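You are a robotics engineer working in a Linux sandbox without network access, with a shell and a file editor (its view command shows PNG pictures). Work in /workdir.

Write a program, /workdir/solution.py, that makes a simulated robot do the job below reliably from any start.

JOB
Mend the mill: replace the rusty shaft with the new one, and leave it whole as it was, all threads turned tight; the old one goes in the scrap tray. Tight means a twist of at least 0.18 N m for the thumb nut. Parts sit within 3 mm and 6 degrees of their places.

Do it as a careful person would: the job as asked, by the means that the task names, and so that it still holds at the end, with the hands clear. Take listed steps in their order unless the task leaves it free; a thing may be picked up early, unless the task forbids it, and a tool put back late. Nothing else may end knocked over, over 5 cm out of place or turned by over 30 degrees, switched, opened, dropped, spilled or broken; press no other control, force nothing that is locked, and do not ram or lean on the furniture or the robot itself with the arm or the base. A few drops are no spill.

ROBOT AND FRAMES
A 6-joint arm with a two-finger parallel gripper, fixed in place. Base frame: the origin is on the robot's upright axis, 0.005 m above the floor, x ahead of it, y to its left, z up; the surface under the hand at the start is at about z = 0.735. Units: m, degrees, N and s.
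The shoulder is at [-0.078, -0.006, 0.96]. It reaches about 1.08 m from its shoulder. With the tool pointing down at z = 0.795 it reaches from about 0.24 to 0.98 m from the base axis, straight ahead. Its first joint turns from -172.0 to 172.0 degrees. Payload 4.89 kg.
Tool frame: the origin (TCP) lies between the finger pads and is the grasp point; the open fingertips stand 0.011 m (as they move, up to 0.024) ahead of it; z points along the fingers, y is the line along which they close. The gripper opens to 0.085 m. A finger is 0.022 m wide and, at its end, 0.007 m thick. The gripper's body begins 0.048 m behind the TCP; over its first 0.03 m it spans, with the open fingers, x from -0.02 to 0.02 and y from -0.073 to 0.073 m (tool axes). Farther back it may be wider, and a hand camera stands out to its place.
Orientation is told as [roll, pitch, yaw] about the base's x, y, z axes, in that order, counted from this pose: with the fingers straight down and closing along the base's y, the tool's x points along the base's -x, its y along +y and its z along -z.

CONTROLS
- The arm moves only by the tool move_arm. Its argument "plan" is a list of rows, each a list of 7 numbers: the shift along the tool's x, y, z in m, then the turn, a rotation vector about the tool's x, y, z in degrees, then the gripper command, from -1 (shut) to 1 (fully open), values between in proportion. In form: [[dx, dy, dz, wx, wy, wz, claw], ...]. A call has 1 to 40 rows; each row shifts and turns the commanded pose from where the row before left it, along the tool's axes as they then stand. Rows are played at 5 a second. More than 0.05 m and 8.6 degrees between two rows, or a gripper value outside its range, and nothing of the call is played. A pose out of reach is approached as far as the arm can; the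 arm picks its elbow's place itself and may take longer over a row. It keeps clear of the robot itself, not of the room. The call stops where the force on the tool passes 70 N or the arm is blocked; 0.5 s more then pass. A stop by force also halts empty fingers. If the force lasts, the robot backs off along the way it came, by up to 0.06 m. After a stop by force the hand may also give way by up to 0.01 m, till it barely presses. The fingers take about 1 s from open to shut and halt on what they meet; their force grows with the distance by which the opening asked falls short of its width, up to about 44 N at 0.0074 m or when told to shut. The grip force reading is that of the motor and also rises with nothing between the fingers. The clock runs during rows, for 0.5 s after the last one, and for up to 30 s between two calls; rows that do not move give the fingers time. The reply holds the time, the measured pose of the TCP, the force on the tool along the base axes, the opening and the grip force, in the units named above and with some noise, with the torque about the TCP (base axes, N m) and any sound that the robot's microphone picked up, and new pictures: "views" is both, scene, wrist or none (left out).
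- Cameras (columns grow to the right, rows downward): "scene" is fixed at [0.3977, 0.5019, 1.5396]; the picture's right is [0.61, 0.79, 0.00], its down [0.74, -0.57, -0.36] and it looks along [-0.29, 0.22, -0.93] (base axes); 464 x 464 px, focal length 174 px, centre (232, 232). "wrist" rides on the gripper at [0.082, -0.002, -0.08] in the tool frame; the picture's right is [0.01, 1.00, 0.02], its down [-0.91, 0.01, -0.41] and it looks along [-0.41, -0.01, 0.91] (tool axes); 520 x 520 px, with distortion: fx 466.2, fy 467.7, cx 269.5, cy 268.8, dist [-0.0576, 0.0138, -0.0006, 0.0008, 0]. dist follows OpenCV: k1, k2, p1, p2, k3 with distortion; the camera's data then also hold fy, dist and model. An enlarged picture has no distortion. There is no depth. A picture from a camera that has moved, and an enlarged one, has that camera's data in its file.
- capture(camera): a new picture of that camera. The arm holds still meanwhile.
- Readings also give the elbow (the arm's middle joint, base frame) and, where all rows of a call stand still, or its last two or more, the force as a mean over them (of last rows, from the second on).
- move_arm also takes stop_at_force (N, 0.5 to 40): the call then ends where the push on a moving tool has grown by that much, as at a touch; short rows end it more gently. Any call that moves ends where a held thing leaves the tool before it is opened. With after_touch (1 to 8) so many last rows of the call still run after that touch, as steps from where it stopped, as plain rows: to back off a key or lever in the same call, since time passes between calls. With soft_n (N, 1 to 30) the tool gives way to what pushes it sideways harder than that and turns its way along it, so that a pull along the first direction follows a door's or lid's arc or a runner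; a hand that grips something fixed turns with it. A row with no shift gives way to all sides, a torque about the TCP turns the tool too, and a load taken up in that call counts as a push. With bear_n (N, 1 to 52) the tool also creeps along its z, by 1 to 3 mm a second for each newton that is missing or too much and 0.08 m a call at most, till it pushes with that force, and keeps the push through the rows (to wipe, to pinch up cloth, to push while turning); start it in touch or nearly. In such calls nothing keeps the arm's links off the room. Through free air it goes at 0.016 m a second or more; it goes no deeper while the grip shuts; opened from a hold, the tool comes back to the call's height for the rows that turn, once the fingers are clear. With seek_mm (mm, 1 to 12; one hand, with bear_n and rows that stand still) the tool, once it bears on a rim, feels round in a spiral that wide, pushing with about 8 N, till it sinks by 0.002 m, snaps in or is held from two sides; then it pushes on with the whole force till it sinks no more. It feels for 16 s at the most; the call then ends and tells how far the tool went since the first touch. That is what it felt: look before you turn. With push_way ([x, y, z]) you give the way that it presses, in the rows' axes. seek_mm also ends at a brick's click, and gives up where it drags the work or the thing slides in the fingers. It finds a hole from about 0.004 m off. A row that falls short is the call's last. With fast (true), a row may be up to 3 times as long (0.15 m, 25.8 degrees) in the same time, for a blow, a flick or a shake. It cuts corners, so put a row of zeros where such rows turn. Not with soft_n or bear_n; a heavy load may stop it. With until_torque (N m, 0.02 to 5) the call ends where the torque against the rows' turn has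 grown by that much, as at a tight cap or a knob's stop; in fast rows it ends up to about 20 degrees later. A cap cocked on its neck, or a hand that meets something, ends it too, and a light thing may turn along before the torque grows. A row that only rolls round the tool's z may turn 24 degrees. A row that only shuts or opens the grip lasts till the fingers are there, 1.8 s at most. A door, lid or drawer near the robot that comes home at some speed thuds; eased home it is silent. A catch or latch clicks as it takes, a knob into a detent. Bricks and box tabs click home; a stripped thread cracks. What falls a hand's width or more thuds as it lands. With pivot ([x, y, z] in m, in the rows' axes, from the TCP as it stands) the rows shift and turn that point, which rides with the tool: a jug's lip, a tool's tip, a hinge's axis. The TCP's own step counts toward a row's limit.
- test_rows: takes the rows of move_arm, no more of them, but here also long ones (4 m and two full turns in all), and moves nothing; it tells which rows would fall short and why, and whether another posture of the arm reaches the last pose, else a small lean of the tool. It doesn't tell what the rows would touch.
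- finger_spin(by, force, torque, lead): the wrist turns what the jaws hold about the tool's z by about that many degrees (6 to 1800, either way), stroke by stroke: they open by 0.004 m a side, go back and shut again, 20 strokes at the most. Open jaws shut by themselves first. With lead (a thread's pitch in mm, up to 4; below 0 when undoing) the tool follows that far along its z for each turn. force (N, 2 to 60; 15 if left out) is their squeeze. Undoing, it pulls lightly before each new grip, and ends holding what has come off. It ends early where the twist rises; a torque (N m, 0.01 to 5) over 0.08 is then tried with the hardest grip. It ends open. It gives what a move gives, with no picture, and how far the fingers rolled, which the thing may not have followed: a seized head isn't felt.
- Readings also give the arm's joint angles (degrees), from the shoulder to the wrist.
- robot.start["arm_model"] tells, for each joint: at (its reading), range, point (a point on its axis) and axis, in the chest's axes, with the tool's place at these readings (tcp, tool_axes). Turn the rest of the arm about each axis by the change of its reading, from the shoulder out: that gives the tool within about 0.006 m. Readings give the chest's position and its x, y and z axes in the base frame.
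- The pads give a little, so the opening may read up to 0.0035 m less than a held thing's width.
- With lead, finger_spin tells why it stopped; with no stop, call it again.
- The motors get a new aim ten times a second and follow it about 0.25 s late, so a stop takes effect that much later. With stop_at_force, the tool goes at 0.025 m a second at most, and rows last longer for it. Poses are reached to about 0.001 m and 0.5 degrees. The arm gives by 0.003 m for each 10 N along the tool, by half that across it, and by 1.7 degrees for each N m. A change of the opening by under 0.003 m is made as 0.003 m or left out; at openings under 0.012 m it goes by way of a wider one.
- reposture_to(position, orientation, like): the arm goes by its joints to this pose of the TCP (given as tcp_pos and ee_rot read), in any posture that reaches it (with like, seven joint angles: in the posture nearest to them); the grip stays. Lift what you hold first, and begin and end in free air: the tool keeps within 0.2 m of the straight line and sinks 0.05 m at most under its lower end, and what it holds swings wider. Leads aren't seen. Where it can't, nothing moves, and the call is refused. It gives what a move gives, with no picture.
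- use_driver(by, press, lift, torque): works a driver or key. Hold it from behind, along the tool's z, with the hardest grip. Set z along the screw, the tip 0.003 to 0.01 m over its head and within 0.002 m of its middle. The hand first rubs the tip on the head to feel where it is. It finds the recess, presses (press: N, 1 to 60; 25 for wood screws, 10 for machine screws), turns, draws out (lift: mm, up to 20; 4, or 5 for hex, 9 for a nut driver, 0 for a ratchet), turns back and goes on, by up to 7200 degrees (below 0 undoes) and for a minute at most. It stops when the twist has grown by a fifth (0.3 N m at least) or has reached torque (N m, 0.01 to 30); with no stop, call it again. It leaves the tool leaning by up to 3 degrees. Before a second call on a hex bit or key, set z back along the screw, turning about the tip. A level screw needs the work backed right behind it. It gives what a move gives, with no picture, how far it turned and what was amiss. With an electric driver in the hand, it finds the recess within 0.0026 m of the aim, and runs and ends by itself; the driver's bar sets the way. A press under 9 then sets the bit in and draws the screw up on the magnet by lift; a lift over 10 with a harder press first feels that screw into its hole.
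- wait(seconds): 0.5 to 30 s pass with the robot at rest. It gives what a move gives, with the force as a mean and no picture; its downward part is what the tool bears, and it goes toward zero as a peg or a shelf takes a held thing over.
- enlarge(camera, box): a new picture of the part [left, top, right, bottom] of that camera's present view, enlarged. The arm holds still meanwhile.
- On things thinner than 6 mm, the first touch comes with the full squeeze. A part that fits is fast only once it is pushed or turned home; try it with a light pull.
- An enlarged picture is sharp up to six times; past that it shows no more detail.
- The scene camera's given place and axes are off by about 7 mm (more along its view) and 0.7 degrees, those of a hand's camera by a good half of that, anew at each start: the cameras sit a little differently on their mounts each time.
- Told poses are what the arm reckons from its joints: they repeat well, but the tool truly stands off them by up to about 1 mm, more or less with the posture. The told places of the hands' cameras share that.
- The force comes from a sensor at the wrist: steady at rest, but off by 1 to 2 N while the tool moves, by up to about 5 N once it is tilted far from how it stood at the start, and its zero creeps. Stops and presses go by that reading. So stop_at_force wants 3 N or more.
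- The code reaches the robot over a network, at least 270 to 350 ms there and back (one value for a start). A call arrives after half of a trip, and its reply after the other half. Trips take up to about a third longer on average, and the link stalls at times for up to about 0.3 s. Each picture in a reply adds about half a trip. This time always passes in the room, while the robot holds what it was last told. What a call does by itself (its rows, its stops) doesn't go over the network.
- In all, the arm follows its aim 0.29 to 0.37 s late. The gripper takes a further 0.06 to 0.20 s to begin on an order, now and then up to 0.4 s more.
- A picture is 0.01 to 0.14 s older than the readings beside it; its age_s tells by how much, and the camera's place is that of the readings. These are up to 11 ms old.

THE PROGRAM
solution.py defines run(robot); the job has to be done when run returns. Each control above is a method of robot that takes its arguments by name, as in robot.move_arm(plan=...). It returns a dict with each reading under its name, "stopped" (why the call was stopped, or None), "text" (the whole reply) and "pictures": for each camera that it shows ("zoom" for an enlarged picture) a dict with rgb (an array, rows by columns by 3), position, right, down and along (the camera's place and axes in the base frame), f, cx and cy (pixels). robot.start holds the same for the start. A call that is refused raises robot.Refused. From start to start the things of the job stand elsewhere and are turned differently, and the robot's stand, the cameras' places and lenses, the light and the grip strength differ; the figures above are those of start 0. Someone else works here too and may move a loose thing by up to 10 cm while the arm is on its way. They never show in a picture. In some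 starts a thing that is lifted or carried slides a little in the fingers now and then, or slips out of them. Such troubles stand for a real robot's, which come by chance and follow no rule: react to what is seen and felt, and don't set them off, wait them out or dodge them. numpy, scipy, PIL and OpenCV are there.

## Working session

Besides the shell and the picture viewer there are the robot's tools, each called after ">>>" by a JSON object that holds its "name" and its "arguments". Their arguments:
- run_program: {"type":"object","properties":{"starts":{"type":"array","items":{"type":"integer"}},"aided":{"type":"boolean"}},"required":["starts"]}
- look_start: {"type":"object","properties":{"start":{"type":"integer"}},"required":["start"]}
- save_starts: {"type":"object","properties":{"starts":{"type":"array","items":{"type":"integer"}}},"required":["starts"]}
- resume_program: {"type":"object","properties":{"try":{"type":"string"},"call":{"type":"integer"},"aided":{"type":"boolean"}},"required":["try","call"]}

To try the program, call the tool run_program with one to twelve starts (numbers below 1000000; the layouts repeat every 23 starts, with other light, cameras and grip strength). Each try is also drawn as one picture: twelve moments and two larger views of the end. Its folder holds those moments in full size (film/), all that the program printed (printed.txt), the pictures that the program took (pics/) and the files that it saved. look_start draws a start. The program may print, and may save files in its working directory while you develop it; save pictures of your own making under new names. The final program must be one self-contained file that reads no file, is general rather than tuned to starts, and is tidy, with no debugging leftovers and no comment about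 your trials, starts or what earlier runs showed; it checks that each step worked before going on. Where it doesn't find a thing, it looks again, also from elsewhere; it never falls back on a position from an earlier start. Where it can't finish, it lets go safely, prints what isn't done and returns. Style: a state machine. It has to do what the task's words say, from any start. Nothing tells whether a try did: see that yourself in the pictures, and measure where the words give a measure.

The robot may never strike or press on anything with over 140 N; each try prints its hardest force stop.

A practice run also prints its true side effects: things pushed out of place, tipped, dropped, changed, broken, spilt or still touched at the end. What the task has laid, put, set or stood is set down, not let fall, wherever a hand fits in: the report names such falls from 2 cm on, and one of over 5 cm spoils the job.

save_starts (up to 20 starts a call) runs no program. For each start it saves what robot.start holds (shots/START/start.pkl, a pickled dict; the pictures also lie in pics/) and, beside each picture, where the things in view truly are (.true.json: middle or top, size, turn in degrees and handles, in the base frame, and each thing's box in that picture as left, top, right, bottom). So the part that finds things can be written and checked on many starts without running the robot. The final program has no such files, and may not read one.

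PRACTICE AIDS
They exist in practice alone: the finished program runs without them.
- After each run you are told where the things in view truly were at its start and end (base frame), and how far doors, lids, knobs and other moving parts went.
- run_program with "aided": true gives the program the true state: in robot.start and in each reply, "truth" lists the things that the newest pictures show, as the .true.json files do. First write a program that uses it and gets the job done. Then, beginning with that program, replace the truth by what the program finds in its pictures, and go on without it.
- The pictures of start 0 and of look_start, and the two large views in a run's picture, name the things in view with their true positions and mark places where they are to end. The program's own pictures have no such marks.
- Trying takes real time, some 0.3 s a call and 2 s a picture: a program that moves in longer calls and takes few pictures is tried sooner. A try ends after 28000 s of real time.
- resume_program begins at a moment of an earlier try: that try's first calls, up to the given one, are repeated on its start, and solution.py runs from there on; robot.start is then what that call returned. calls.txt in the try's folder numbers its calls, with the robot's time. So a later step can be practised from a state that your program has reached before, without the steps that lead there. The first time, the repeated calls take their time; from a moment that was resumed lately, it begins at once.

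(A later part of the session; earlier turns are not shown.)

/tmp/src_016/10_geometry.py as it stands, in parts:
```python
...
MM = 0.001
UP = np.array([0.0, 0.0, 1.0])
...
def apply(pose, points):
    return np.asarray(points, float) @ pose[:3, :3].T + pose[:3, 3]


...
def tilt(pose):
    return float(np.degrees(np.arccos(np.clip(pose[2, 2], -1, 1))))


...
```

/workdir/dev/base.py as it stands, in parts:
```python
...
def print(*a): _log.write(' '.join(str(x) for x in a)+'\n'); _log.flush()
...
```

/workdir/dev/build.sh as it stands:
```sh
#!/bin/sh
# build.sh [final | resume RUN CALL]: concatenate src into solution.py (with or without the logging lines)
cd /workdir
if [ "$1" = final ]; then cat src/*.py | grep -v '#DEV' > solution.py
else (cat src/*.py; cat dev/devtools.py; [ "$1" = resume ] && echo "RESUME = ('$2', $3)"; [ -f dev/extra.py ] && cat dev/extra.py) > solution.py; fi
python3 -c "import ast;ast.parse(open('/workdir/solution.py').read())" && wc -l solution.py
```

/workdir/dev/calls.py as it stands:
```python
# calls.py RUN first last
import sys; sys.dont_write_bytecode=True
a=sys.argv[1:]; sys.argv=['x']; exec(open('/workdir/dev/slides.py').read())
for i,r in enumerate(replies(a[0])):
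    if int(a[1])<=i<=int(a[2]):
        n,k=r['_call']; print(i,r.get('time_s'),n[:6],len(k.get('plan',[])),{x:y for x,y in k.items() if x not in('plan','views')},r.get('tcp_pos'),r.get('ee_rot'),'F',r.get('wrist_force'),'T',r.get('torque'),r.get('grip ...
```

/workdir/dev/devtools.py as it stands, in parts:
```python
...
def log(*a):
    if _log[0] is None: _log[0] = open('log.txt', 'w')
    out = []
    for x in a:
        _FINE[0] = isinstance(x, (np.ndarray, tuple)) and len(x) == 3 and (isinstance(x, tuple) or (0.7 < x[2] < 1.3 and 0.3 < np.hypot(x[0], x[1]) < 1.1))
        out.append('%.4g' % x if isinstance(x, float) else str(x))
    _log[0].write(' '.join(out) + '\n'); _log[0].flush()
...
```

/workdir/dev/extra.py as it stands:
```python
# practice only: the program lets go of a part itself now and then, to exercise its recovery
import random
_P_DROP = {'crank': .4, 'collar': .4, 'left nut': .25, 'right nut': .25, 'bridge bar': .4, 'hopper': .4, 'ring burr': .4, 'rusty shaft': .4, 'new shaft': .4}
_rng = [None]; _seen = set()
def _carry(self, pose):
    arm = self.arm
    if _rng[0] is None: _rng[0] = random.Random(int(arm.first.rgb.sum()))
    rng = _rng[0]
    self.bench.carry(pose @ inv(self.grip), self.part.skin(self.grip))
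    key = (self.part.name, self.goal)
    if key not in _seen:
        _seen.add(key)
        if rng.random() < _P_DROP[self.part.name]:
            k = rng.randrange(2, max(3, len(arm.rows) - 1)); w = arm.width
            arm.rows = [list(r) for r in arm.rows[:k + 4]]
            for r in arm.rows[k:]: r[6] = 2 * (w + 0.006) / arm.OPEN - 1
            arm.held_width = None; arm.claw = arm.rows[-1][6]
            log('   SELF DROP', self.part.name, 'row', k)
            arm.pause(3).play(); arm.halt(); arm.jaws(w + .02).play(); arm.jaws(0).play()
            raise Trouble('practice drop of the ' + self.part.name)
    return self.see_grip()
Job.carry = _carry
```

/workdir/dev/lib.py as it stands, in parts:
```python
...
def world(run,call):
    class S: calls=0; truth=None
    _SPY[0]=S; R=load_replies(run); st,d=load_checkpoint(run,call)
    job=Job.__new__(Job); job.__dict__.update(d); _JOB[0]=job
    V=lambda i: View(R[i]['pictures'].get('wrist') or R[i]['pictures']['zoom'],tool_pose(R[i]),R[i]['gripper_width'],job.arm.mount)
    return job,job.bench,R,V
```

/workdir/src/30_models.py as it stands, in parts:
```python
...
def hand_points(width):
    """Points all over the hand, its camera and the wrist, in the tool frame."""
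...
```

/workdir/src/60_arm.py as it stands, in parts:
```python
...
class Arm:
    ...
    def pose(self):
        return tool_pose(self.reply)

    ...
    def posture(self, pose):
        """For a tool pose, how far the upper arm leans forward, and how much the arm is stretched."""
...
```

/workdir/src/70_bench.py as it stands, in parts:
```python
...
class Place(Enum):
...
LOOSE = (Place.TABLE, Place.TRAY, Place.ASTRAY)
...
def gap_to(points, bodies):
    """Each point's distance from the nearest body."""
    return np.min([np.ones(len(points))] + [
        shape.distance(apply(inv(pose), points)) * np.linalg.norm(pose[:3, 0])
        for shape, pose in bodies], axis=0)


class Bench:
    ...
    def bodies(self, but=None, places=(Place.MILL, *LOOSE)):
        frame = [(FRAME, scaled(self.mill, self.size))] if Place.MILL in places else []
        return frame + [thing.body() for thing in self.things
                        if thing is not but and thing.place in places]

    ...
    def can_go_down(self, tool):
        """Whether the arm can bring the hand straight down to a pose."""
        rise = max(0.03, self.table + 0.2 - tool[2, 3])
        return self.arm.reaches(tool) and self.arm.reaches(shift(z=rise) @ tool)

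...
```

View /tmp/m.png

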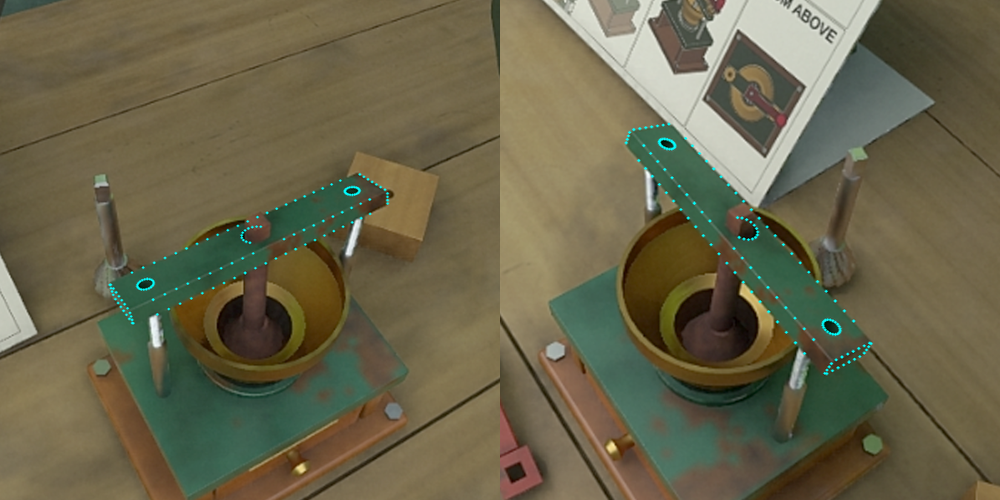

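```bash
cd /workdir && cat > /tmp/t.py <<'EOF'
exec(open('/workdir/dev/lib.py').read())
job,b,R,V=world('025_start65',147)
p=job.part; print(p.pose, tilt(p.pose))
for h in p.kind.grasps+p.kind.righting:
    tool=p.pose@h.tool(p.size); pts=apply(tool,hand_points(h.gap*MM)); P=np.vstack([pts+r*UP for r in (0,.02,.045)])
    print(h[:4], b.can_go_down(tool), b.arm.posture(tool), [round(gap_to(P,[bd]).min()*1000) for bd in b.bodies(p)])
print([t.name for t in b.things if t is not p and t.place in (Place.MILL,*LOOSE)])
EOF
python3 /tmp/t.py
```

```text
[[ 0.746  0.623  0.236  0.348]
 [-0.666  0.701  0.256  0.747]
 [-0.006 -0.349  0.937  0.898]
 [ 0.     0.     0.     1.   ]] 20.400723919755077
((0, 0, 1.8), 23.2, 38, 0) False (np.float64(70.4055804307018), np.float64(0.9977457792222664)) [39, 3, 54, 16, 208, 235, 183, 164, 80, 261, 166]
((0, 0, 1.8), 23.2, 38, 180) False (np.float64(70.4055804307018), np.float64(0.9977457792222664)) [39, 3, 54, 16, 208, 235, 183, 164, 80, 252, 166]
((-28, 0, 1.8), 23.2, 32, 0) False (np.float64(74.27105008808493), np.float64(1.0081587910535457)) [16, 11, 55, 17, 205, 252, 191, 154, 80, 285, 185]
((-28, 0, 1.8), 23.2, 32, 180) False (np.float64(74.27105008808495), np.float64(1.0081587910535457)) [16, 11, 55, 17, 205, 252, 191, 154, 80, 269, 185]
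((28, 0, 1.8), 23.2, 32, 0) False (np.float64(65.47600949751958), np.float64(0.9881780691534632)) [13, 12, 54, 17, 215, 220, 179, 177, 91, 237, 151]
((28, 0, 1.8), 23.2, 32, 180) False (np.float64(65.47600949751958), np.float64(0.9881780691534632)) [13, 12, 54, 17, 215, 220, 179, 177, 91, 237, 151]
((-45, 0, 1.8), 23.2, 32, 0) False (np.float64(74.37984077433732), np.float64(1.014884039181926)) [8, 26, 57, 17, 205, 263, 197, 149, 80, 298, 197]
((-45, 0, 1.8), 23.2, 32, 180) False (np.float64(74.37984077433732), np.float64(1.014884039181926)) [8, 26, 57, 17, 205, 263, 197, 149, 80, 280, 197]
((45, 0, 1.8), 23.2, 32, 0) False (np.float64(63.63482307362422), np.float64(0.9827904940393)) [7, 28, 57, 17, 220, 212, 178, 180, 99, 223, 143]
((45, 0, 1.8), 23.2, 32, 180) False (np.float64(63.63482307362422), np.float64(0.9827904940393)) [7, 28, 57, 17, 220, 212, 178, 180, 99, 223, 143]
((-60, 0, 1.8), 23.2, 32, 0) False (np.float64(74.47895076574503), np.float64(1.0210660057608718)) [9, 41, 61, 20, 205, 273, 204, 147, 80, 308, 208]
((-60, 0, 1.8), 23.2, 32, 180) False (np.float64(74.47895076574503), np.float64(1.0210660057608718)) [9, 41, 61, 20, 205, 273, 204, 147, 80, 289, 208]
((60, 0, 1.8), 23.2, 32, 0) False (np.float64(62.30289773251903), np.float64(0.9783055796575739)) [8, 42, 61, 21, 225, 206, 178, 184, 108, 211, 137]
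((60, 0, 1.8), 23.2, 32, 180) False (np.float64(62.30289773251903), np.float64(0.9783055796575739)) [8, 42, 61, 21, 225, 206, 178, 184, 108, 211, 137]
['rusty shaft', 'ring burr', 'hopper', 'left nut', 'right nut', 'collar', 'crank', 'new shaft', 'scrap tray', 'wooden block']
```

```bash
cd /workdir && dev/build.sh && df -h /workdir | tail -1 && du -sh runs
```

```text
2022 solution.py
/dev/vda        252G   17G   65G  21% /
16G	runs
```

>>> {"name": "run_program", "arguments": {"starts": [38,47,49,53,56,63,70,72,75,78,83,87], "aided": true}}

```text
start 38: the program ran to its end; ended at 1068 s after 280 calls; force stops 0; side effects: mill collar was dropped, not set down; picture: runs/026_start38/film.png
truly, at the start (base frame, m): new shaft middle [0.626, 0.661, 0.806], turned -23.0 degrees; ring burr middle [0.449, 0.701, 0.833], turned -42.0 degrees; brass hopper middle [0.449, 0.701, 0.859], turned -42.0 degrees; bridge bar middle [0.449, 0.701, 0.886], turned -42.0 degrees; mill crank middle [0.476, 0.676, 0.93], turned -42.0 degrees; scrap tray top [0.655, 0.421, 0.752], turned -30.0 degrees
truly, at the end (base frame, m): new shaft middle [0.449, 0.701, 0.867], turned -21.0 degrees; ring burr middle [0.268, 0.566, 0.76], turned -43.0 degrees; brass hopper middle [0.404, 0.446, 0.772], turned -42.0 degrees; bridge bar middle [0.348, 0.606, 0.76], turned -19.0 degrees; spacer collar middle [0.342, 0.674, 0.758], turned -90.0 degrees; mill crank middle [0.362, 0.522, 0.77], turned 21.0 degrees; thumb nut middle [0.284, 0.655, 0.755], turned 102.0 degrees; rusty shaft middle [0.655, 0.421, 0.764], turned -120.0 degrees; scrap tray top [0.655, 0.421, 0.752], turned -30.0 degrees
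park: practice drop of the collar
seat: practice drop of the bridge bar
the bridge bar is nowhere to be seen
the bridge bar is nowhere to be seen
locate: the bridge bar is nowhere to be seen
Not done: the ring burr is not in the mill; the hopper is not in the mill; the bridge bar is not in the mill; the left nut is not in the mill; the right nut is not in the mill; the collar is not in the mill; the crank is not in the mill; the nuts have not been tightened.

start 47: the program ran to its end; ended at 414 s after 101 calls; force stops 0; side effects: none; picture: runs/026_start47/film.png
truly, at the start (base frame, m): ring burr middle [0.688, 0.238, 0.82], turned -94.0 degrees; brass hopper middle [0.688, 0.238, 0.848], turned -94.0 degrees; bridge bar middle [0.688, 0.238, 0.876], turned -94.0 degrees; spacer collar middle [0.688, 0.237, 0.891], turned -94.0 degrees; mill crank middle [0.685, 0.198, 0.922], turned -94.0 degrees; thumb nut middle [0.692, 0.295, 0.889], turned -138.0 degrees; thumb nut middle [0.684, 0.181, 0.889], turned 134.0 degrees; rusty shaft middle [0.688, 0.237, 0.857], turned -94.0 degrees; scrap tray top [0.617, -0.073, 0.736], turned -77.0 degrees
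truly, at the end (base frame, m): brass hopper middle [0.688, 0.238, 0.848], turned -94.0 degrees; bridge bar middle [0.688, 0.238, 0.876], turned -94.0 degrees; mill crank middle [0.538, 0.193, 0.755], turned -94.0 degrees; scrap tray top [0.617, -0.073, 0.736], turned -77.0 degrees; grounds box middle [0.674, 0.239, 0.767], turned -94.0 degrees
park: practice drop of the collar
grasp: the fingers met something on their way to the collar
grasp: the fingers met something on their way to the collar
grasp: the fingers met something on their way to the collar
grasp: the fingers met something on their way to the collar
grasp: the fingers met something on their way to the collar
grasp: the fingers met something on their way to the collar
grasp: the fingers met something on their way to the collar
grasp: the fingers met something on their way to the collar
locate: could not pick up the collar
Not done: the new shaft is not in the mill; the collar is not in the mill; the crank is not in the mill; the rusty shaft is not in the scrap tray; the nuts have not been tightened.

start 49: the program ran to its end; ended at 2160 s after 510 calls; force stops 0; side effects: mill collar was dropped, not set down; picture: runs/026_start49/film.png
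truly, at the start (base frame, m): new shaft middle [0.645, 0.617, 0.795], turned -150.0 degrees; brass hopper middle [0.391, 0.717, 0.848], turned -38.0 degrees; bridge bar middle [0.392, 0.717, 0.876], turned -38.0 degrees; mill crank middle [0.422, 0.693, 0.92], turned -38.0 degrees; thumb nut middle [0.348, 0.75, 0.889], turned -43.0 degrees; scrap tray top [0.622, 0.458, 0.74], turned -30.0 degrees
truly, at the end (base frame, m): new shaft middle [0.392, 0.717, 0.857], turned -22.0 degrees; ring burr middle [0.391, 0.717, 0.821], turned 38.0 degrees; brass hopper middle [0.391, 0.716, 0.848], turned -30.0 degrees; bridge bar middle [0.384, 0.701, 0.876], turned -36.0 degrees; mill crank middle [0.313, 0.575, 0.759], turned -23.0 degrees; thumb nut middle [0.242, 0.658, 0.744], turned 169.0 degrees; rusty shaft middle [0.62, 0.457, 0.753], turned -117.0 degrees; scrap tray top [0.622, 0.458, 0.74], turned -30.0 degrees
park: practice drop of the collar
park: practice drop of the bridge bar
park: practice drop of the hopper
park: the part left the fingers
park: practice drop of the ring burr
lift: stopped in row 3: the held thing left the tool; the commanded pose is now the measured one
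lift: the part left the fingers
recover: stopped in row 4: the held thing left the tool; the commanded pose is now the measured one
seat: practice drop of the new shaft
seat: practice drop of the ring burr
seat: practice drop of the bridge bar
the bridge bar is nowhere to be seen
grasp: the fingers met something on their way to the hopper
the bridge bar is nowhere to be seen
grasp: the fingers met something on their way to the hopper
the bridge bar is nowhere to be seen
grasp: the fingers met something on their way to the hopper
the bridge bar is nowhere to be seen
grasp: the fingers met something on their way to the hopper
the bridge bar is nowhere to be seen
grasp: the fingers met something on their way to the hopper
the bridge bar is nowhere to be seen
grasp: the fingers met something on their way to the hopper
the bridge bar is nowhere to be seen
locate: could not pick up the hopper
Not done: the bridge bar is not in the mill; the left nut is not in the mill; the right nut is not in the mill; the collar is not in the mill; the crank is not in the mill; the nuts have not been tightened.

start 53: the program ran to its end; ended at 817 s after 207 calls; force stops 0; side effects: mill collar on the floor; mill shaft old was dropped, not set down; picture: runs/026_start53/film.png
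truly, at the start (base frame, m): new shaft middle [0.556, 0.577, 0.808], turned -158.0 degrees; brass hopper middle [0.481, 0.671, 0.863], turned -48.0 degrees; bridge bar middle [0.481, 0.671, 0.891], turned -48.0 degrees; mill crank middle [0.507, 0.642, 0.936], turned -48.0 degrees; thumb nut middle [0.443, 0.713, 0.904], turned -77.0 degrees; thumb nut middle [0.519, 0.63, 0.904], turned -142.0 degrees; rusty shaft middle [0.481, 0.671, 0.871], turned -48.0 degrees; scrap tray top [0.676, 0.387, 0.752], turned -51.0 degrees; scrap tray middle [0.676, 0.387, 0.765], turned -51.0 degrees
truly, at the end (base frame, m): new shaft middle [0.556, 0.577, 0.808], turned -158.0 degrees; ring burr middle [0.527, 0.371, 0.76], turned -48.0 degrees; brass hopper middle [0.257, 0.506, 0.772], turned -154.0 degrees; bridge bar middle [0.39, 0.432, 0.753], turned -48.0 degrees; mill crank middle [0.405, 0.535, 0.771], turned -50.0 degrees; thumb nut middle [0.273, 0.687, 0.755], turned 32.0 degrees; thumb nut middle [0.496, 0.447, 0.755], turned 68.0 degrees; rusty shaft middle [0.698, 0.372, 0.764], turned -124.0 degrees; scrap tray top [0.676, 0.387, 0.752], turned -51.0 degrees; grounds box middle [0.471, 0.662, 0.783], turned -48.0 degrees
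park: practice drop of the collar
park: practice drop of the hopper
scrap: practice drop of the rusty shaft
locate: the rusty shaft is nowhere to be seen
Not done: the new shaft is not in the mill; the ring burr is not in the mill; the hopper is not in the mill; the bridge bar is not in the mill; the left nut is not in the mill; the right nut is not in the mill; the collar is not in the mill; the crank is not in the mill; the rusty shaft is not in the scrap tray; the nuts have not been tightened.

start 56: the program ran to its end; ended at 2097 s after 569 calls; force stops 0; side effects: none; picture: runs/026_start56/film.png
truly, at the start (base frame, m): new shaft middle [0.598, 0.655, 0.791], turned 29.0 degrees; ring burr middle [0.382, 0.662, 0.817], turned -40.0 degrees; brass hopper middle [0.382, 0.662, 0.843], turned -40.0 degrees; bridge bar middle [0.382, 0.662, 0.87], turned -40.0 degrees; mill crank middle [0.41, 0.639, 0.913], turned -40.0 degrees; thumb nut middle [0.341, 0.696, 0.88], turned -40.0 degrees; rusty shaft middle [0.382, 0.662, 0.852], turned -40.0 degrees; scrap tray top [0.613, 0.396, 0.737], turned -25.0 degrees
truly, at the end (base frame, m): new shaft middle [0.382, 0.662, 0.851], turned 50.0 degrees; ring burr middle [0.382, 0.662, 0.816], turned -42.0 degrees; brass hopper middle [0.382, 0.662, 0.843], turned -54.0 degrees; bridge bar middle [0.382, 0.663, 0.87], turned -40.0 degrees; spacer collar middle [0.435, 0.48, 0.743], turned 39.0 degrees; mill crank middle [0.292, 0.527, 0.755], turned -176.0 degrees; thumb nut middle [0.341, 0.696, 0.882], turned 72.0 degrees; rusty shaft middle [0.614, 0.397, 0.75], turned -115.0 degrees; scrap tray top [0.613, 0.396, 0.737], turned -25.0 degrees; wooden block middle [0.551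, 0.573, 0.748], turned -26.0 degrees; scrap tray middle [0.613, 0.396, 0.752], turned -25.0 degrees
park: the part left the fingers
park: practice drop of the bridge bar
park: practice drop of the hopper
park: practice drop of the ring burr
seat: practice drop of the hopper
seat: practice drop of the bridge bar
seat: the part left the fingers
park: the part left the fingers
screw: there is no nut between the fingers
seat: a pose is out of reach
park: the right nut does not come to rest where it should
park: the right nut does not come to rest where it should
park: the right nut does not come to rest where it should
park: the right nut does not come to rest where it should
park: the right nut does not come to rest where it should
park: the right nut does not come to rest where it should
park: the right nut does not come to rest where it should
park: the right nut does not come to rest where it should
park: the right nut does not come to rest where it should
park: the right nut does not come to rest where it should
park: the right nut does not come to rest where it should
park: the right nut does not come to rest where it should
park: the right nut does not come to rest where it should
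park: there is no room to put the right nut down
Not done: the right nut is not in the mill; the collar is not in the mill; the crank is not in the mill; the nuts have not been tightened.
give_up: there is no room to put the right nut down

start 63: the program ran to its end; ended at 607 s after 122 calls; force stops 0; side effects: none; picture: runs/026_start63/film.png
truly, at the start (base frame, m): new shaft middle [0.664, 0.62, 0.804], turned 113.0 degrees; ring burr middle [0.424, 0.711, 0.83], turned -48.0 degrees; brass hopper middle [0.423, 0.711, 0.856], turned -48.0 degrees; bridge bar middle [0.423, 0.711, 0.883], turned -48.0 degrees; spacer collar middle [0.423, 0.711, 0.897], turned -48.0 degrees; mill crank middle [0.448, 0.684, 0.926], turned -48.0 degrees; thumb nut middle [0.459, 0.671, 0.895], turned 153.0 degrees; rusty shaft middle [0.423, 0.711, 0.864], turned -48.0 degrees; scrap tray top [0.629, 0.426, 0.751], turned -32.0 degrees
truly, at the end (base frame, m): new shaft middle [0.664, 0.62, 0.804], turned 113.0 degrees; ring burr middle [0.424, 0.711, 0.83], turned -48.0 degrees; brass hopper middle [0.423, 0.711, 0.856], turned -48.0 degrees; bridge bar middle [0.423, 0.711, 0.883], turned -48.0 degrees; spacer collar middle [0.395, 0.626, 0.757], turned -136.0 degrees; mill crank middle [0.327, 0.609, 0.759], turned 1.0 degrees; thumb nut middle [0.388, 0.751, 0.893], turned -48.0 degrees; thumb nut middle [0.459, 0.671, 0.895], turned 153.0 degrees; rusty shaft middle [0.423, 0.711, 0.864], turned -48.0 degrees; grounds box middle [0.414, 0.703, 0.78], turned -48.0 degrees; wooden block middle [0.547, 0.618, 0.762], turned -58.0 degrees; scrap tray middle [0.629, 0.426, 0.766], turned -32.0 degrees
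park: practice drop of the crank
park: the part left the fingers
park: practice drop of the collar
park: the part left the fingers
grasp: could not get the hand to the collar
Not done: the new shaft is not in the mill; the collar is not in the mill; the crank is not in the mill; the rusty shaft is not in the scrap tray; the nuts have not been tightened.

start 70: the program ran to its end; ended at 936 s after 193 calls; force stops 0; side effects: mill hopper on the floor; mill collar on the floor; mill bridge was dropped, not set down; picture: runs/026_start70/film.png
truly, at the start (base frame, m): new shaft middle [0.766, 0.221, 0.793], turned 170.0 degrees; ring burr middle [0.688, 0.238, 0.82], turned -94.0 degrees; brass hopper middle [0.688, 0.238, 0.848], turned -94.0 degrees; bridge bar middle [0.688, 0.238, 0.876], turned -94.0 degrees; spacer collar middle [0.688, 0.237, 0.891], turned -94.0 degrees; mill crank middle [0.685, 0.198, 0.922], turned -94.0 degrees; thumb nut middle [0.692, 0.295, 0.889], turned -138.0 degrees; thumb nut middle [0.684, 0.181, 0.889], turned 134.0 degrees; rusty shaft middle [0.688, 0.237, 0.857], turned -94.0 degrees; scrap tray top [0.617, -0.073, 0.736], turned -77.0 degrees; grounds box middle [0.674, 0.239, 0.767], turned -94.0 degrees
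truly, at the end (base frame, m): new shaft middle [0.766, 0.221, 0.793], turned 170.0 degrees; ring burr middle [0.688, 0.238, 0.82], turned -86.0 degrees; bridge bar middle [0.532, 0.292, 0.737], turned -96.0 degrees; spacer collar middle [0.196, 0.732, 0.003], turned 40.0 degrees; mill crank middle [0.54, 0.148, 0.755], turned -38.0 degrees; thumb nut middle [0.524, 0.073, 0.74], turned 14.0 degrees; rusty shaft middle [0.688, 0.238, 0.856], turned -92.0 degrees; scrap tray top [0.617, -0.073, 0.736], turned -77.0 degrees
park: practice drop of the crank
park: practice drop of the collar
park: practice drop of the bridge bar
park: practice drop of the hopper
the hopper is nowhere to be seen
park: practice drop of the ring burr
locate: the hopper is nowhere to be seen
Not done: the new shaft is not in the mill; the ring burr is not in the mill; the hopper is not in the mill; the bridge bar is not in the mill; the left nut is not in the mill; the right nut is not in the mill; the collar is not in the mill; the crank is not in the mill; the rusty shaft is not in the scrap tray; the nuts have not been tightened.

start 72: the program ran to its end; ended at 2650 s after 684 calls; force stops 0; side effects: none; picture: runs/026_start72/film.png
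truly, at the start (base frame, m): new shaft middle [0.645, 0.617, 0.795], turned -150.0 degrees; ring burr middle [0.391, 0.717, 0.821], turned -38.0 degrees; brass hopper middle [0.391, 0.717, 0.848], turned -38.0 degrees; bridge bar middle [0.392, 0.717, 0.876], turned -38.0 degrees; spacer collar middle [0.392, 0.716, 0.89], turned -38.0 degrees; mill crank middle [0.422, 0.693, 0.92], turned -38.0 degrees; thumb nut middle [0.435, 0.683, 0.888], turned -134.0 degrees; rusty shaft middle [0.392, 0.716, 0.857], turned -38.0 degrees; scrap tray top [0.622, 0.458, 0.74], turned -30.0 degrees; grounds box middle [0.383, 0.706, 0.771], turned -38.0 degrees
truly, at the end (base frame, m): new shaft middle [0.392, 0.716, 0.857], turned -85.0 degrees; ring burr middle [0.392, 0.717, 0.821], turned 99.0 degrees; brass hopper middle [0.391, 0.717, 0.848], turned 90.0 degrees; bridge bar middle [0.392, 0.716, 0.876], turned -38.0 degrees; spacer collar middle [0.391, 0.716, 0.89], turned 119.0 degrees; mill crank middle [0.548, 0.955, 0.748], turned -132.0 degrees; thumb nut middle [0.348, 0.75, 0.887], turned 61.0 degrees; thumb nut middle [0.435, 0.683, 0.887], turned 91.0 degrees; rusty shaft middle [0.622, 0.458, 0.753], turned -120.0 degrees; scrap tray top [0.622, 0.458, 0.74], turned -30.0 degrees; grounds box middle [0.383, 0.706, 0.771], turned -38.0 degrees; wooden block middle [0.541, 0.684, 0.771], turned -74.0 degrees; leaflet middle [0.234, 1.042, 0.864], turned -47.0 degrees
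park: practice drop of the crank
park: practice drop of the collar
park: the part left the fingers
park: practice drop of the bridge bar
park: practice drop of the ring burr
seat: practice drop of the new shaft
seat: practice drop of the ring burr
seat: practice drop of the hopper
grasp: the fingers met something on their way to the hopper
grasp: the fingers met something on their way to the hopper
lift: the fingers missed the right nut
seat: the part left the fingers
grasp: the hand can't get at the crank
Not done: the crank is not in the mill.

start 75: the program ran to its end; ended at 1798 s after 467 calls; force stops 0; side effects: none; picture: runs/026_start75/film.png
truly, at the start (base frame, m): new shaft middle [0.595, 0.492, 0.789], turned 126.0 degrees; ring burr middle [0.416, 0.572, 0.815], turned -49.0 degrees; brass hopper middle [0.416, 0.572, 0.841], turned -49.0 degrees; bridge bar middle [0.416, 0.572, 0.868], turned -49.0 degrees; spacer collar middle [0.416, 0.572, 0.882], turned -49.0 degrees; mill crank middle [0.441, 0.544, 0.912], turned -49.0 degrees; thumb nut middle [0.38, 0.613, 0.881], turned 109.0 degrees; thumb nut middle [0.451, 0.532, 0.881], turned -172.0 degrees; rusty shaft middle [0.416, 0.572, 0.85], turned -49.0 degrees; scrap tray top [0.612, 0.292, 0.734], turned -49.0 degrees; grounds box middle [0.406, 0.564, 0.764], turned -49.0 degrees; wooden block middle [0.528, 0.487, 0.745], turned -56.0 degrees
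truly, at the end (base frame, m): new shaft middle [0.417, 0.572, 0.85], turned 130.0 degrees; ring burr middle [0.416, 0.572, 0.815], turned -47.0 degrees; brass hopper middle [0.416, 0.573, 0.841], turned 89.0 degrees; bridge bar middle [0.417, 0.572, 0.868], turned -49.0 degrees; spacer collar middle [0.417, 0.572, 0.882], turned -54.0 degrees; mill crank middle [0.441, 0.544, 0.912], turned -50.0 degrees; thumb nut middle [0.38, 0.613, 0.879], turned 83.0 degrees; thumb nut middle [0.451, 0.532, 0.879], turned 67.0 degrees; rusty shaft middle [0.613, 0.293, 0.747], turned -138.0 degrees; scrap tray top [0.612, 0.292, 0.734], turned -49.0 degrees; scrap tray middle [0.612, 0.292, 0.748], turned -49.0 degrees; wooden block middle [0.528, 0.487, 0.745], turned -56.0 degrees
park: practice drop of the crank
park: practice drop of the left nut
park: practice drop of the hopper
seat: practice drop of the ring burr
seat: practice drop of the hopper
seat: practice drop of the bridge bar
seat: practice drop of the crank
The mill is mended and the rusty shaft lies in the scrap tray.

start 78: the program ran to its end; ended at 654 s after 174 calls; force stops 0; side effects: mill shaft old was dropped, not set down; picture: runs/026_start78/film.png
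truly, at the start (base frame, m): new shaft middle [0.429, 0.627, 0.8], turned -117.0 degrees; brass hopper middle [0.35, 0.762, 0.856], turned -44.0 degrees; bridge bar middle [0.35, 0.762, 0.884], turned -44.0 degrees; mill crank middle [0.378, 0.734, 0.93], turned -44.0 degrees; scrap tray top [0.582, 0.49, 0.744], turned -52.0 degrees
truly, at the end (base frame, m): new shaft middle [0.429, 0.627, 0.8], turned -117.0 degrees; ring burr middle [0.335, 0.462, 0.752], turned -44.0 degrees; brass hopper middle [0.094, 0.642, 0.764], turned -44.0 degrees; bridge bar middle [0.229, 0.568, 0.744], turned -45.0 degrees; spacer collar middle [0.182, 0.685, 0.75], turned 63.0 degrees; mill crank middle [0.29, 0.612, 0.762], turned -44.0 degrees; thumb nut middle [0.17, 0.763, 0.747], turned -139.0 degrees; thumb nut middle [0.395, 0.522, 0.747], turned 47.0 degrees; rusty shaft middle [0.552, 0.554, 0.778], turned 23.0 degrees; grounds box middle [0.34, 0.752, 0.775], turned -44.0 degrees
park: practice drop of the collar
scrap: practice drop of the rusty shaft
locate: the rusty shaft is nowhere to be seen
Not done: the new shaft is not in the mill; the ring burr is not in the mill; the hopper is not in the mill; the bridge bar is not in the mill; the left nut is not in the mill; the right nut is not in the mill; the collar is not in the mill; the crank is not in the mill; the rusty shaft is not in the scrap tray; the nuts have not been tightened.

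start 83: the program ran to its end; ended at 426 s after 87 calls; force stops 0; side effects: none; picture: runs/026_start83/film.png
truly, at the start (base frame, m): new shaft middle [0.593, 0.546, 0.803], turned -161.0 degrees; ring burr middle [0.462, 0.582, 0.828], turned -50.0 degrees; brass hopper middle [0.462, 0.582, 0.854], turned -50.0 degrees; bridge bar middle [0.462, 0.582, 0.881], turned -50.0 degrees; mill crank middle [0.486, 0.553, 0.924], turned -50.0 degrees; thumb nut middle [0.496, 0.541, 0.893], turned -101.0 degrees; scrap tray top [0.624, 0.31, 0.75], turned -46.0 degrees; scrap tray middle [0.624, 0.31, 0.764], turned -46.0 degrees; grounds box middle [0.452, 0.573, 0.779], turned -50.0 degrees; wooden block middle [0.653, 0.449, 0.779], turned -37.0 degrees
truly, at the end (base frame, m): new shaft middle [0.593, 0.546, 0.803], turned -161.0 degrees; ring burr middle [0.462, 0.581, 0.828], turned -50.0 degrees; brass hopper middle [0.462, 0.581, 0.854], turned -50.0 degrees; bridge bar middle [0.462, 0.581, 0.881], turned -50.0 degrees; spacer collar middle [0.462, 0.581, 0.894], turned -50.0 degrees; mill crank middle [0.28, 0.512, 0.757], turned 44.0 degrees; thumb nut middle [0.428, 0.622, 0.892], turned -50.0 degrees; thumb nut middle [0.496, 0.541, 0.893], turned -101.0 degrees; rusty shaft middle [0.462, 0.581, 0.862], turned -50.0 degrees; grounds box middle [0.452, 0.573, 0.779], turned -50.0 degrees; wooden block middle [0.653, 0.449, 0.779], turned -37.0 degrees; scrap tray middle [0.624, 0.31, 0.764], turned -46.0 degrees
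park: practice drop of the crank
grasp: a pose is out of reach
grasp: a pose is out of reach
grasp: a pose is out of reach
grasp: a pose is out of reach
grasp: a pose is out of reach
grasp: a pose is out of reach
grasp: a pose is out of reach
grasp: a pose is out of reach
park: the part left the fingers
locate: could not pick up the crank
Not done: the new shaft is not in the mill; the crank is not in the mill; the rusty shaft is not in the scrap tray; the nuts have not been tightened.

start 87: the program ran to its end; ended at 2630 s after 698 calls; force stops 0; side effects: none; picture: runs/026_start87/film.png
truly, at the start (base frame, m): new shaft middle [0.503, 0.53, 0.802], turned 70.0 degrees; ring burr middle [0.369, 0.575, 0.829], turned -46.0 degrees; brass hopper middle [0.369, 0.575, 0.855], turned -46.0 degrees; bridge bar middle [0.369, 0.575, 0.882], turned -46.0 degrees; spacer collar middle [0.369, 0.575, 0.896], turned -46.0 degrees; mill crank middle [0.395, 0.548, 0.926], turned -46.0 degrees; thumb nut middle [0.332, 0.614, 0.893], turned -46.0 degrees; thumb nut middle [0.407, 0.536, 0.894], turned 123.0 degrees; rusty shaft middle [0.369, 0.575, 0.863], turned -46.0 degrees; scrap tray top [0.58, 0.32, 0.749], turned -65.0 degrees
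truly, at the end (base frame, m): new shaft middle [0.369, 0.575, 0.863], turned 77.0 degrees; ring burr middle [0.369, 0.575, 0.829], turned -46.0 degrees; brass hopper middle [0.369, 0.575, 0.855], turned 66.0 degrees; bridge bar middle [0.369, 0.576, 0.882], turned -46.0 degrees; spacer collar middle [0.352, 0.505, 0.766], turned -12.0 degrees; mill crank middle [0.152, 0.644, 0.754], turned 78.0 degrees; thumb nut middle [0.332, 0.614, 0.893], turned -79.0 degrees; thumb nut middle [0.308, 0.378, 0.752], turned -178.0 degrees; rusty shaft middle [0.58, 0.319, 0.761], turned 25.0 degrees; scrap tray top [0.58, 0.32, 0.749], turned -65.0 degrees; grounds box middle [0.36, 0.566, 0.778], turned -46.0 degrees
park: practice drop of the crank
park: practice drop of the left nut
lift: the fingers missed the left nut
park: practice drop of the bridge bar
park: practice drop of the hopper
seat: practice drop of the new shaft
seat: practice drop of the hopper
seat: practice drop of the collar
the collar is nowhere to be seen
lift: the fingers missed the collar
lift: the fingers missed the right nut
lift: the fingers missed the right nut
lift: the fingers missed the right nut
lift: the fingers missed the right nut
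lift: the fingers missed the right nut
lift: the fingers missed the right nut
locate: could not pick up the right nut
Not done: the right nut is not in the mill; the collar is not in the mill; the crank is not in the mill; the nuts have not been tightened.
```

```bash
cd /workdir && cat > dev/tail.sh <<'EOF'
#!/bin/sh
# tail.sh RUN PATTERN [nth] [lines]: compact log from the nth match of a pattern on
grep -vE '^   (trim|spot|pull|run|snug|spin)|^CHOOSE|^      T |^RECOVER|SOUND' /workdir/runs/$1/log.txt | sed 's/np.float64//g' | awk -v p="$2" -v n="${3:-1}" '$0 ~ p {c++} c>=n' | head -${4:-30} | cut -c1-${5:-170}
EOF
chmod +x dev/tail.sh; echo == 38; dev/tail.sh 026_start38 'SELF DROP bridge' 1 22; echo == 49; dev/tail.sh 026_start49 'SELF DROP bridge' 2 14; echo == 47; dev/tail.sh 026_start47 'SELF DROP collar' 1 22
```

```text
== 38
   SELF DROP bridge bar row 11
!! TROUBLE Trouble('practice drop of the bridge bar')
   FALLEN bridge bar mill frame [-11.0, -138.0, 11.0] tilt 90 tool [2.0, -23.0, 221.0]
LOCATE bridge bar t 701.2 call 212
   search bridge bar (0, 0, 0) -6 [0.5178 0.7483 0.7484]
   on mill bridge bar [(-138, [0.449, 0.701, 0.897], 4), (-36, [0.448, 0.701, 0.819], 4)]
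   search bridge bar (0, 0, 0) -14 [0.3420 0.9116 0.7484]
   search bridge bar (0, 0, 0) -11 [0.7332 0.3667 0.7484]
   search bridge bar (0, 0, 0) -11 [0.7332 0.3667 0.7484]
   search bridge bar (0, 0, 0) -34 [0.8 1.0 0.7]
   search bridge bar (0, 0, 0) -34 [0.8 1.0 0.7]
LOCATE hopper t 792.5 call 226
GRASP hopper t 792.5 call 226
   plan 1.16 ((0, -42.4, 38.2), 4.3, 11.5, 0, 0, 0.0, -0.0, 0.0) rel yaw -104
   seen 107 107 [0.8 -0.0 0.0] [0.0 0.0 -0.0]
LIFT hopper t 808.9 call 229
   gripped 0.0035 [0.0 -0.5 0.2]
   grip 63 gain 0 px 0.6 [-0.3 -0.1 0.2] [0.1 -0.1 0.0] w 0.0035 
PARK hopper t 814 call 232
   grip 79 gain 0 px 1.1 [-0.2 -0.4 0.3] [0.3 -0.1 0.0] w 0.0035 
   grip 81 gain -3 px 1.1 [-0.1 -0.4 0.2] [0.4 -0.1 0.0] w 0.0035 
   set down at 0.4 True
== 49
   SELF DROP bridge bar row 11
!! TROUBLE Trouble('practice drop of the bridge bar')
   FALLEN bridge bar mill frame [4.0, -18.0, 140.0] tilt 0 tool [0.0, 1.0, 222.0]
LOCATE bridge bar t 1462 call 385
   search bridge bar (0, 0, 0) -13 [0.5345 0.7307 0.7361]
   on mill bridge bar [(-75, [0.392, 0.718, 0.886], 9), (-19, [0.389, 0.715, 0.806], 5)]
   search bridge bar (0, 0, 0) 8 [0.5757 0.4288 0.7360]
   search bridge bar (0, 0, 0) -5 [0.1342 1.0638 0.7361]
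   search bridge bar (0, 0, 0) -24 [0.7076 0.4156 0.7361]
   search bridge bar (0, 0, 0) -15 [0.7065 0.4131 0.7361]
   search bridge bar (0, 0, 0) -18 [0.7064 0.4140 0.7361]
   search bridge bar (0, 0, 0) -18 [0.7064 0.4140 0.7361]
LOCATE hopper t 1543 call 399
GRASP hopper t 1543 call 399
== 47
   SELF DROP collar row 12
!! TROUBLE Trouble('practice drop of the collar')
   FALLEN spacer collar mill frame [152.0, -71.0, 11.0] tilt 90 tool [158.0, -94.0, 117.0]
LOCATE collar t 131 call 32
   search collar (0, 0, 0) 98 [0.5395 0.2287 0.7320]
   search collar (0, 90, 0) 129 [0.6040 0.1005 0.7430]
   on mill collar [(-23, [0.691, 0.24, 0.884], 8), (6, [0.718, 0.282, 0.807], 0), (6, [0.725, 0.288, 0.819], 90)]
   confirm collar 152 [0.5968 0.0887 0.7431] 90
GRASP collar t 167.5 call 39
   plan 30.19 ((0, 0, 9.5), 20.9, 32, 0, 90, 5, 90, 0.0) rel yaw 8
   seen 74 73 [0.2 -0.0 -0.0] [-0.7 -0.0 0.0]
LIFT collar t 178.8 call 42
   gripped 0.02 [0.3 0.6 0.1]
   grip 57 gain -1 px 1.5 [-1.7 -0.2 2.6] [-0.0 -1.5 0.8] w 0.02 
PARK collar t 184.3 call 45
   grip 63 gain 65 px 9.1 [-1.4 -0.2 7.2] [-0.0 -1.9 0.9] w 0.02 SLID
   grip 65 gain 68 px 8.6 [-1.4 -0.3 6.5] [-0.0 0.2 0.5] w 0.02 SLID
   set down at 5.5 True
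LOCATE collar t 201.6 call 50
   confirm collar 186 [0.5326 0.2903 0.7431] 90
GRASP collar t 211.2 call 52
   plan 11.7 ((0, 0, 11.5), 20.9, 32, 0, 40, 1.5, 0.0, 0.0) rel yaw 17
```

```bash
cd /workdir && dev/tail.sh 026_start47 'GRASP collar t 211' 1 16; python3 dev/calls.py 026_start47 53 56; for r in 49 56 63 72 83; do echo == $r; grep -vE '^   (trim|spot|pull|run|snug|spin)|^CHOOSE|^      T |^RECOVER|SOUND' runs/026_start$r/log.txt | awk '/^   plan/{p=$0} /^   grip /{g=$0} /^[A-Z]/{s=$0} /left the fingers/{print s; print p; print g}' | cut -c1-150; done; ls runs/026_start47/ov | sed -n 14,22p
```

```text
GRASP collar t 211.2 call 52
   plan 11.7 ((0, 0, 11.5), 20.9, 32, 0, 40, 1.5, 0.0, 0.0) rel yaw 17
   seen 73 68 [-0.1 0.3 -0.0] [-1.2 -0.0 -0.0]
!! TROUBLE Trouble('the fingers met something on their way to the collar')
LOCATE collar t 225 call 56
   confirm collar 181 [0.5325 0.2905 0.7431] 90
GRASP collar t 235.2 call 58
   plan 12.7 ((0, 0, 11.5), 20.9, 32, 0, -45, 1.5, -0.0, 0.0) rel yaw -163
   seen 77 80 [0.5 -0.2 -0.0] [-0.1 0.0 0.0]
!! TROUBLE Trouble('the fingers met something on their way to the collar')
LOCATE collar t 251.8 call 62
   confirm collar 180 [0.5324 0.2906 0.7431] 90
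GRASP collar t 263.3 call 64
   plan 15.8 ((0, 0, 11.5), 20.9, 32, 0, 40, 1.5, 0.0, 0.0) rel yaw 16
   seen 72 63 [0.2 0.4 -0.0] [-2.0 -0.0 -0.0]
!! TROUBLE Trouble('the fingers met something on their way to the collar')
53 218.2 move_a 19 {} [0.5508, 0.3118, 0.802] [-0.1, 50.1, 50.0] F [1.4, -0.1, 0.0] T [0.01, 0.11, -0.11] 0.032 
54 220.1 move_a 3 {} [0.5507, 0.3121, 0.7903] [-0.1, 50.1, 50.0] F [1.0, -0.3, 0.0] T [0.01, 0.08, -0.1] 0.032 
55 222.9 move_a 10 {'stop_at_force': 5} [0.5508, 0.3131, 0.7619] [-1.2, 49.9, 49.7] F [1.3, -0.2, -0.7] T [-0.05, 0.14, -0.1] 0.032 stopped in row 10: the force on the tool changed b
56 225.0 move_a 5 {} [0.5509, 0.3131, 0.8021] [-1.0, 49.9, 49.7] F [1.2, 0.0, -0.4] T [-0.05, 0.14, -0.1] 0.032 
== 49
PARK hopper t 546.4 call 146
   plan 0.52 ((0, -42.4, 38.2), 4.3, 11.5, 0, 0, 0.0, -0.0, 0.0) rel yaw -7
   grip 64 gain 65 px 18.7 [-9.6 -0.8 -3.0] [1.1 -12.7 0.1] w 0.0056 SLID
LIFT ring burr t 760.2 call 197
   plan 5.43 ((0, 0, 21), 51.8, 66, 90, 35, 8, 0.0, 0.0) rel yaw -3
   grip 111 gain 11 px 1.2 [0.6 -0.2 -1.1] [-0.1 -0.7 0.1] w 0.0515 
== 56
PARK crank t 68.9 call 14
   plan 1.15 ((0, 0, 2.8), 21.6, 36, 0, 0, 0.0, -0.0, 0.0) rel yaw -104
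   grip 48 gain 56 px 13.4 [0.1 0.5 5.0] [-0.9 -0.6 -0.3] w 0.0209 SLID
SEAT right nut t 1492 call 389
   plan 0.21 ((0, 0, 3.8), 24.4, 35, 90, 0, 0.0, -0.0, 0.0) rel yaw -10
   grip 52 gain -6 px 0.8 [-0.3 0.2 0.3] [-0.9 -1.4 -0.0] w 0.0235 
PARK right nut t 1595 call 418
   plan 7.68 ((0, 0, 10.5), 24.4, 35, 0, -50, 2.5, -0.0, 0.0) rel yaw 7
   grip 59 gain -3 px 2.5 [1.2 -0.2 -0.1] [0.0 2.8 0.0] w 0.0241 
== 63
PARK crank t 173.8 call 34
   plan 8 ((73.2, 0, 28), 22.6, 34, 90, 40, 2, 0.0, 0.0) rel yaw 162
   grip 88 gain 8 px 1.7 [-0.6 -0.2 0.1] [-0.4 -4.6 -0.1] w 0.0223 
PARK crank t 373 call 81
   plan 0.71 ((0, 0, 2.8), 21.6, 36, 0, 0, 0.0, -0.0, 0.0) rel yaw -62
   grip 47 gain 0 px 2 [-0.3 0.0 0.4] [-0.4 0.5 0.1] w 0.0204 
== 72
PARK left nut t 479.3 call 119
   plan 0.38 ((0, 0, 3.8), 24.4, 35, 90, 0, 0.0, -0.0, 0.0) rel yaw -17
   grip 54 gain 4 px 0.7 [-0.4 -0.2 0.1] [0.8 -1.8 0.0] w 0.0232 
SEAT right nut t 1796 call 465
   plan 0.11 ((0, 0, 3.8), 24.4, 35, 90, 0, 0.0, -0.0, 0.0) rel yaw 1
   grip 51 gain -1 px 1.2 [-0.7979 -0.2992 0.8379] [0.0 -2.0 0.0] w 0.0244 
== 83
PARK crank t 414 call 83
   plan 8.03 ((73.2, 0, 28), 22.6, 34, 90, 40, 2, 0.0, 0.0) rel yaw 164
   grip 93 gain 9 px 1.8 [-1.0 -0.0 0.1] [-0.4 -4.7 -0.1] w 0.0221 
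052_confirm1.jpg
053_seen0.jpg
058_confirm0.jpg
058_confirm1.jpg
059_seen0.jpg
064_confirm0.jpg
064_confirm1.jpg
065_seen0.jpg
071_confirm0.jpg
```

```bash
cd /workdir && for r in 49 56 63 72 83; do grep -A4 'left the fingers' runs/026_start$r/log.txt | grep FALLEN | sed "s/^/$r/"; done; echo; dev/tail.sh 026_start56 'SEAT right nut t 1492' 1 64 150
```

```text
49   FALLEN brass hopper mill frame [0.0, -1.0, 112.0] tilt 0 tool [46.0, -42.0, 265.0]
49   FALLEN ring burr mill frame [1.0, -102.0, 20.0] tilt 18 tool [3.0, -24.0, 104.0]
56   FALLEN mill crank mill frame [163.0, 134.0, 12.0] tilt 86 tool [2.0, -57.0, 222.0]
56   FALLEN thumb nut mill frame [-54.0, 0.0, 149.0] tilt 0 tool [87.0, -150.0, 93.0]
56   FALLEN thumb nut mill frame [133.0, -192.0, 7.0] tilt 180 tool [87.0, -150.0, 93.0]
56   FALLEN thumb nut mill frame [-54.0, 0.0, 149.0] tilt 0 tool [-87.0, -201.0, 92.0]
56   FALLEN thumb nut mill frame [-108.0, -156.0, 12.0] tilt 90 tool [-87.0, -201.0, 92.0]
63   FALLEN mill crank mill frame [2.0, -153.0, 11.0] tilt 86 tool [47.0, -134.0, 106.0]
63   FALLEN mill crank mill frame [12.0, -140.0, 11.0] tilt 86 tool [40.0, -183.0, 77.0]
83   FALLEN mill crank mill frame [-64.0, -185.0, 10.0] tilt 86 tool [2.0, -137.0, 137.0]

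SEAT right nut t 1492 call 389
   stop: stopped in row 5: the held thing left the tool; the commanded pose is now the measured one [0.3532, 0.4906, 0.8261] [-0.1, -1.3, -0.1]
!! TROUBLE Trouble('the part left the fingers')
   FALLEN thumb nut mill frame [-54.0, 0.0, 149.0] tilt 0 tool [87.0, -150.0, 93.0]
   FALLEN thumb nut mill frame [133.0, -192.0, 7.0] tilt 180 tool [87.0, -150.0, 93.0]
LOCATE right nut t 1496 call 392
   search right nut (0, 0, 0) 163 [0.3613 0.4275 0.7327]
   on mill right nut [(-45, [0.423, 0.626, 0.872], 9), (8, [0.404, 0.643, 0.804], 6), (20, [0.402, 0.644, 0.816], 91), (1, [0.388, 0.666, 0.817], 180)
   confirm right nut 187 [0.3616 0.4290 0.7461] 180
GRASP right nut t 1534 call 399
   plan 30.76 ((0, 0, 1.7), 24.4, 35, 0, -140, 5.4, -90, 0.0) rel yaw 86
   seen 43 43 [-1.3 -0.1 0.1] [-0.0 0.0 0.0]
LIFT right nut t 1546 call 402
   gripped 0.0241 [0.1 1.1 0.5]
   grip 14 gain 3 px 5.3 [1.6 0.4 -0.3] [-0.2 11.8 0.2] w 0.0241 
PARK right nut t 1551 call 405
   grip 50 gain 26 px 8.7 [2.1 0.4 0.6] [0.1 17.2 -0.1] w 0.0235 SLID
   grip 46 gain 18 px 9.9 [1.7 0.7 1.5] [1.8 17.3 -2.0] w 0.0235 SLID
   set down at 0.6 True
LOCATE right nut t 1569 call 410
   confirm right nut 119 [0.1872 0.5791 0.7446] 90
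GRASP right nut t 1579 call 412
   plan 7.68 ((0, 0, 10.5), 24.4, 35, 0, -50, 2.5, -0.0, 0.0) rel yaw 7
   seen 61 60 [-0.6 0.3 0.0] [1.9 -0.0 0.0]
LIFT right nut t 1590 call 415
   gripped 0.0241 [0.1 0.1 0.3]
   grip 59 gain -3 px 2.5 [1.2 -0.2 -0.1] [0.0 2.8 0.0] w 0.0241 
PARK right nut t 1595 call 418
   stop: stopped in row 5: the held thing left the tool; the commanded pose is now the measured one [0.1869, 0.5632, 0.8245] [0.2, -0.8, 0.3]
!! TROUBLE Trouble('the part left the fingers')
   FALLEN thumb nut mill frame [-54.0, 0.0, 149.0] tilt 0 tool [-87.0, -201.0, 92.0]
   FALLEN thumb nut mill frame [-108.0, -156.0, 12.0] tilt 90 tool [-87.0, -201.0, 92.0]
LOCATE right nut t 1600 call 421
   search right nut (0, 0, 0) 118 [0.0952 0.4835 0.7328]
   search right nut (0, 90, 0) 116 [0.2012 0.6037 0.7446]
   search right nut (0, 180, 0) 158 [0.0913 0.4852 0.7462]
   on mill right nut [(-69, [0.422, 0.627, 0.872], 6), (2, [0.401, 0.647, 0.807], 1), (29, [0.404, 0.641, 0.816], 90), (-1, [0.386, 0.666, 0.817], 180
   confirm right nut 175 [0.0929 0.4846 0.7462] 180
GRASP right nut t 1642 call 428
   plan 30.91 ((0, 0, 0.5), 24.4, 35, 0, 130, 6.2, 90, 0.0) rel yaw 1
   seen 39 32 [-0.7 -5.3 -0.0] [-0.0 -0.0 -0.0]
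LIFT right nut t 1654 call 431
   gripped 0.0203 [-0.2 -0.1 0.0]
   grip 45 gain 50 px 13.3 [-4.8 -0.1 8.2] [0.5 23.3 0.4] w 0.0203 SLID
PARK right nut t 1659 call 434
   grip 36 gain 48 px 14.2 [-2.6 -0.5 6.6] [-0.0 19.0 -0.0] w 0.0203 SLID
   grip 35 gain 42 px 15 [-3.0 -0.5 7.3] [-0.0 19.0 -0.0] w 0.0203 SLID
   set down at 1 True
LOCATE right nut t 1677 call 439
   confirm right nut 97 [0.4188 0.4386 0.7360] 36
GRASP right nut t 1686 call 441
   plan 3.16 ((0, 0, 3.8), 24.4, 35, 90, 0, 0.0, -0.0, 0.0) rel yaw 88
   seen 16 8 [3.9 -2.4 -0.0] [0.0 -1.0 -1.4]
LIFT right nut t 1698 call 444
   gripped 0.0264 [-0.0 0.6 0.1]
   grip 9 gain 23 px 12.1 [3.9 -0.5 -11.4] [0.3 -32.0 0.1] w 0.0264 SLID
SEAT right nut t 1703 call 447
   grip 12 gain -1 px 0.8 [-0.5 0.1 0.5] [0.2 -0.1 0.2] w 0.0264 
   grip 9 gain -5 px 10.4 [1.2 -0.1 3.9] [-0.8 26.1 -0.3] w 0.0264 
   CAUGHT 20.4
   stop: stopped in row 3: it sank and bears again, or is held from two sides; the commanded pose i [0.427, 0.6319, 0.9084] [-0.6, -1.6, 0.3]
   seek [-0.0042, -0.0039, -0.0027] 1724
   CAUGHT 17.7
   stop: stopped in row 3: it sank and bears again, or is held from two sides; the commanded pose i [0.4223, 0.6255, 0.8998] [-0.2, -0.7, 0.3]
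```

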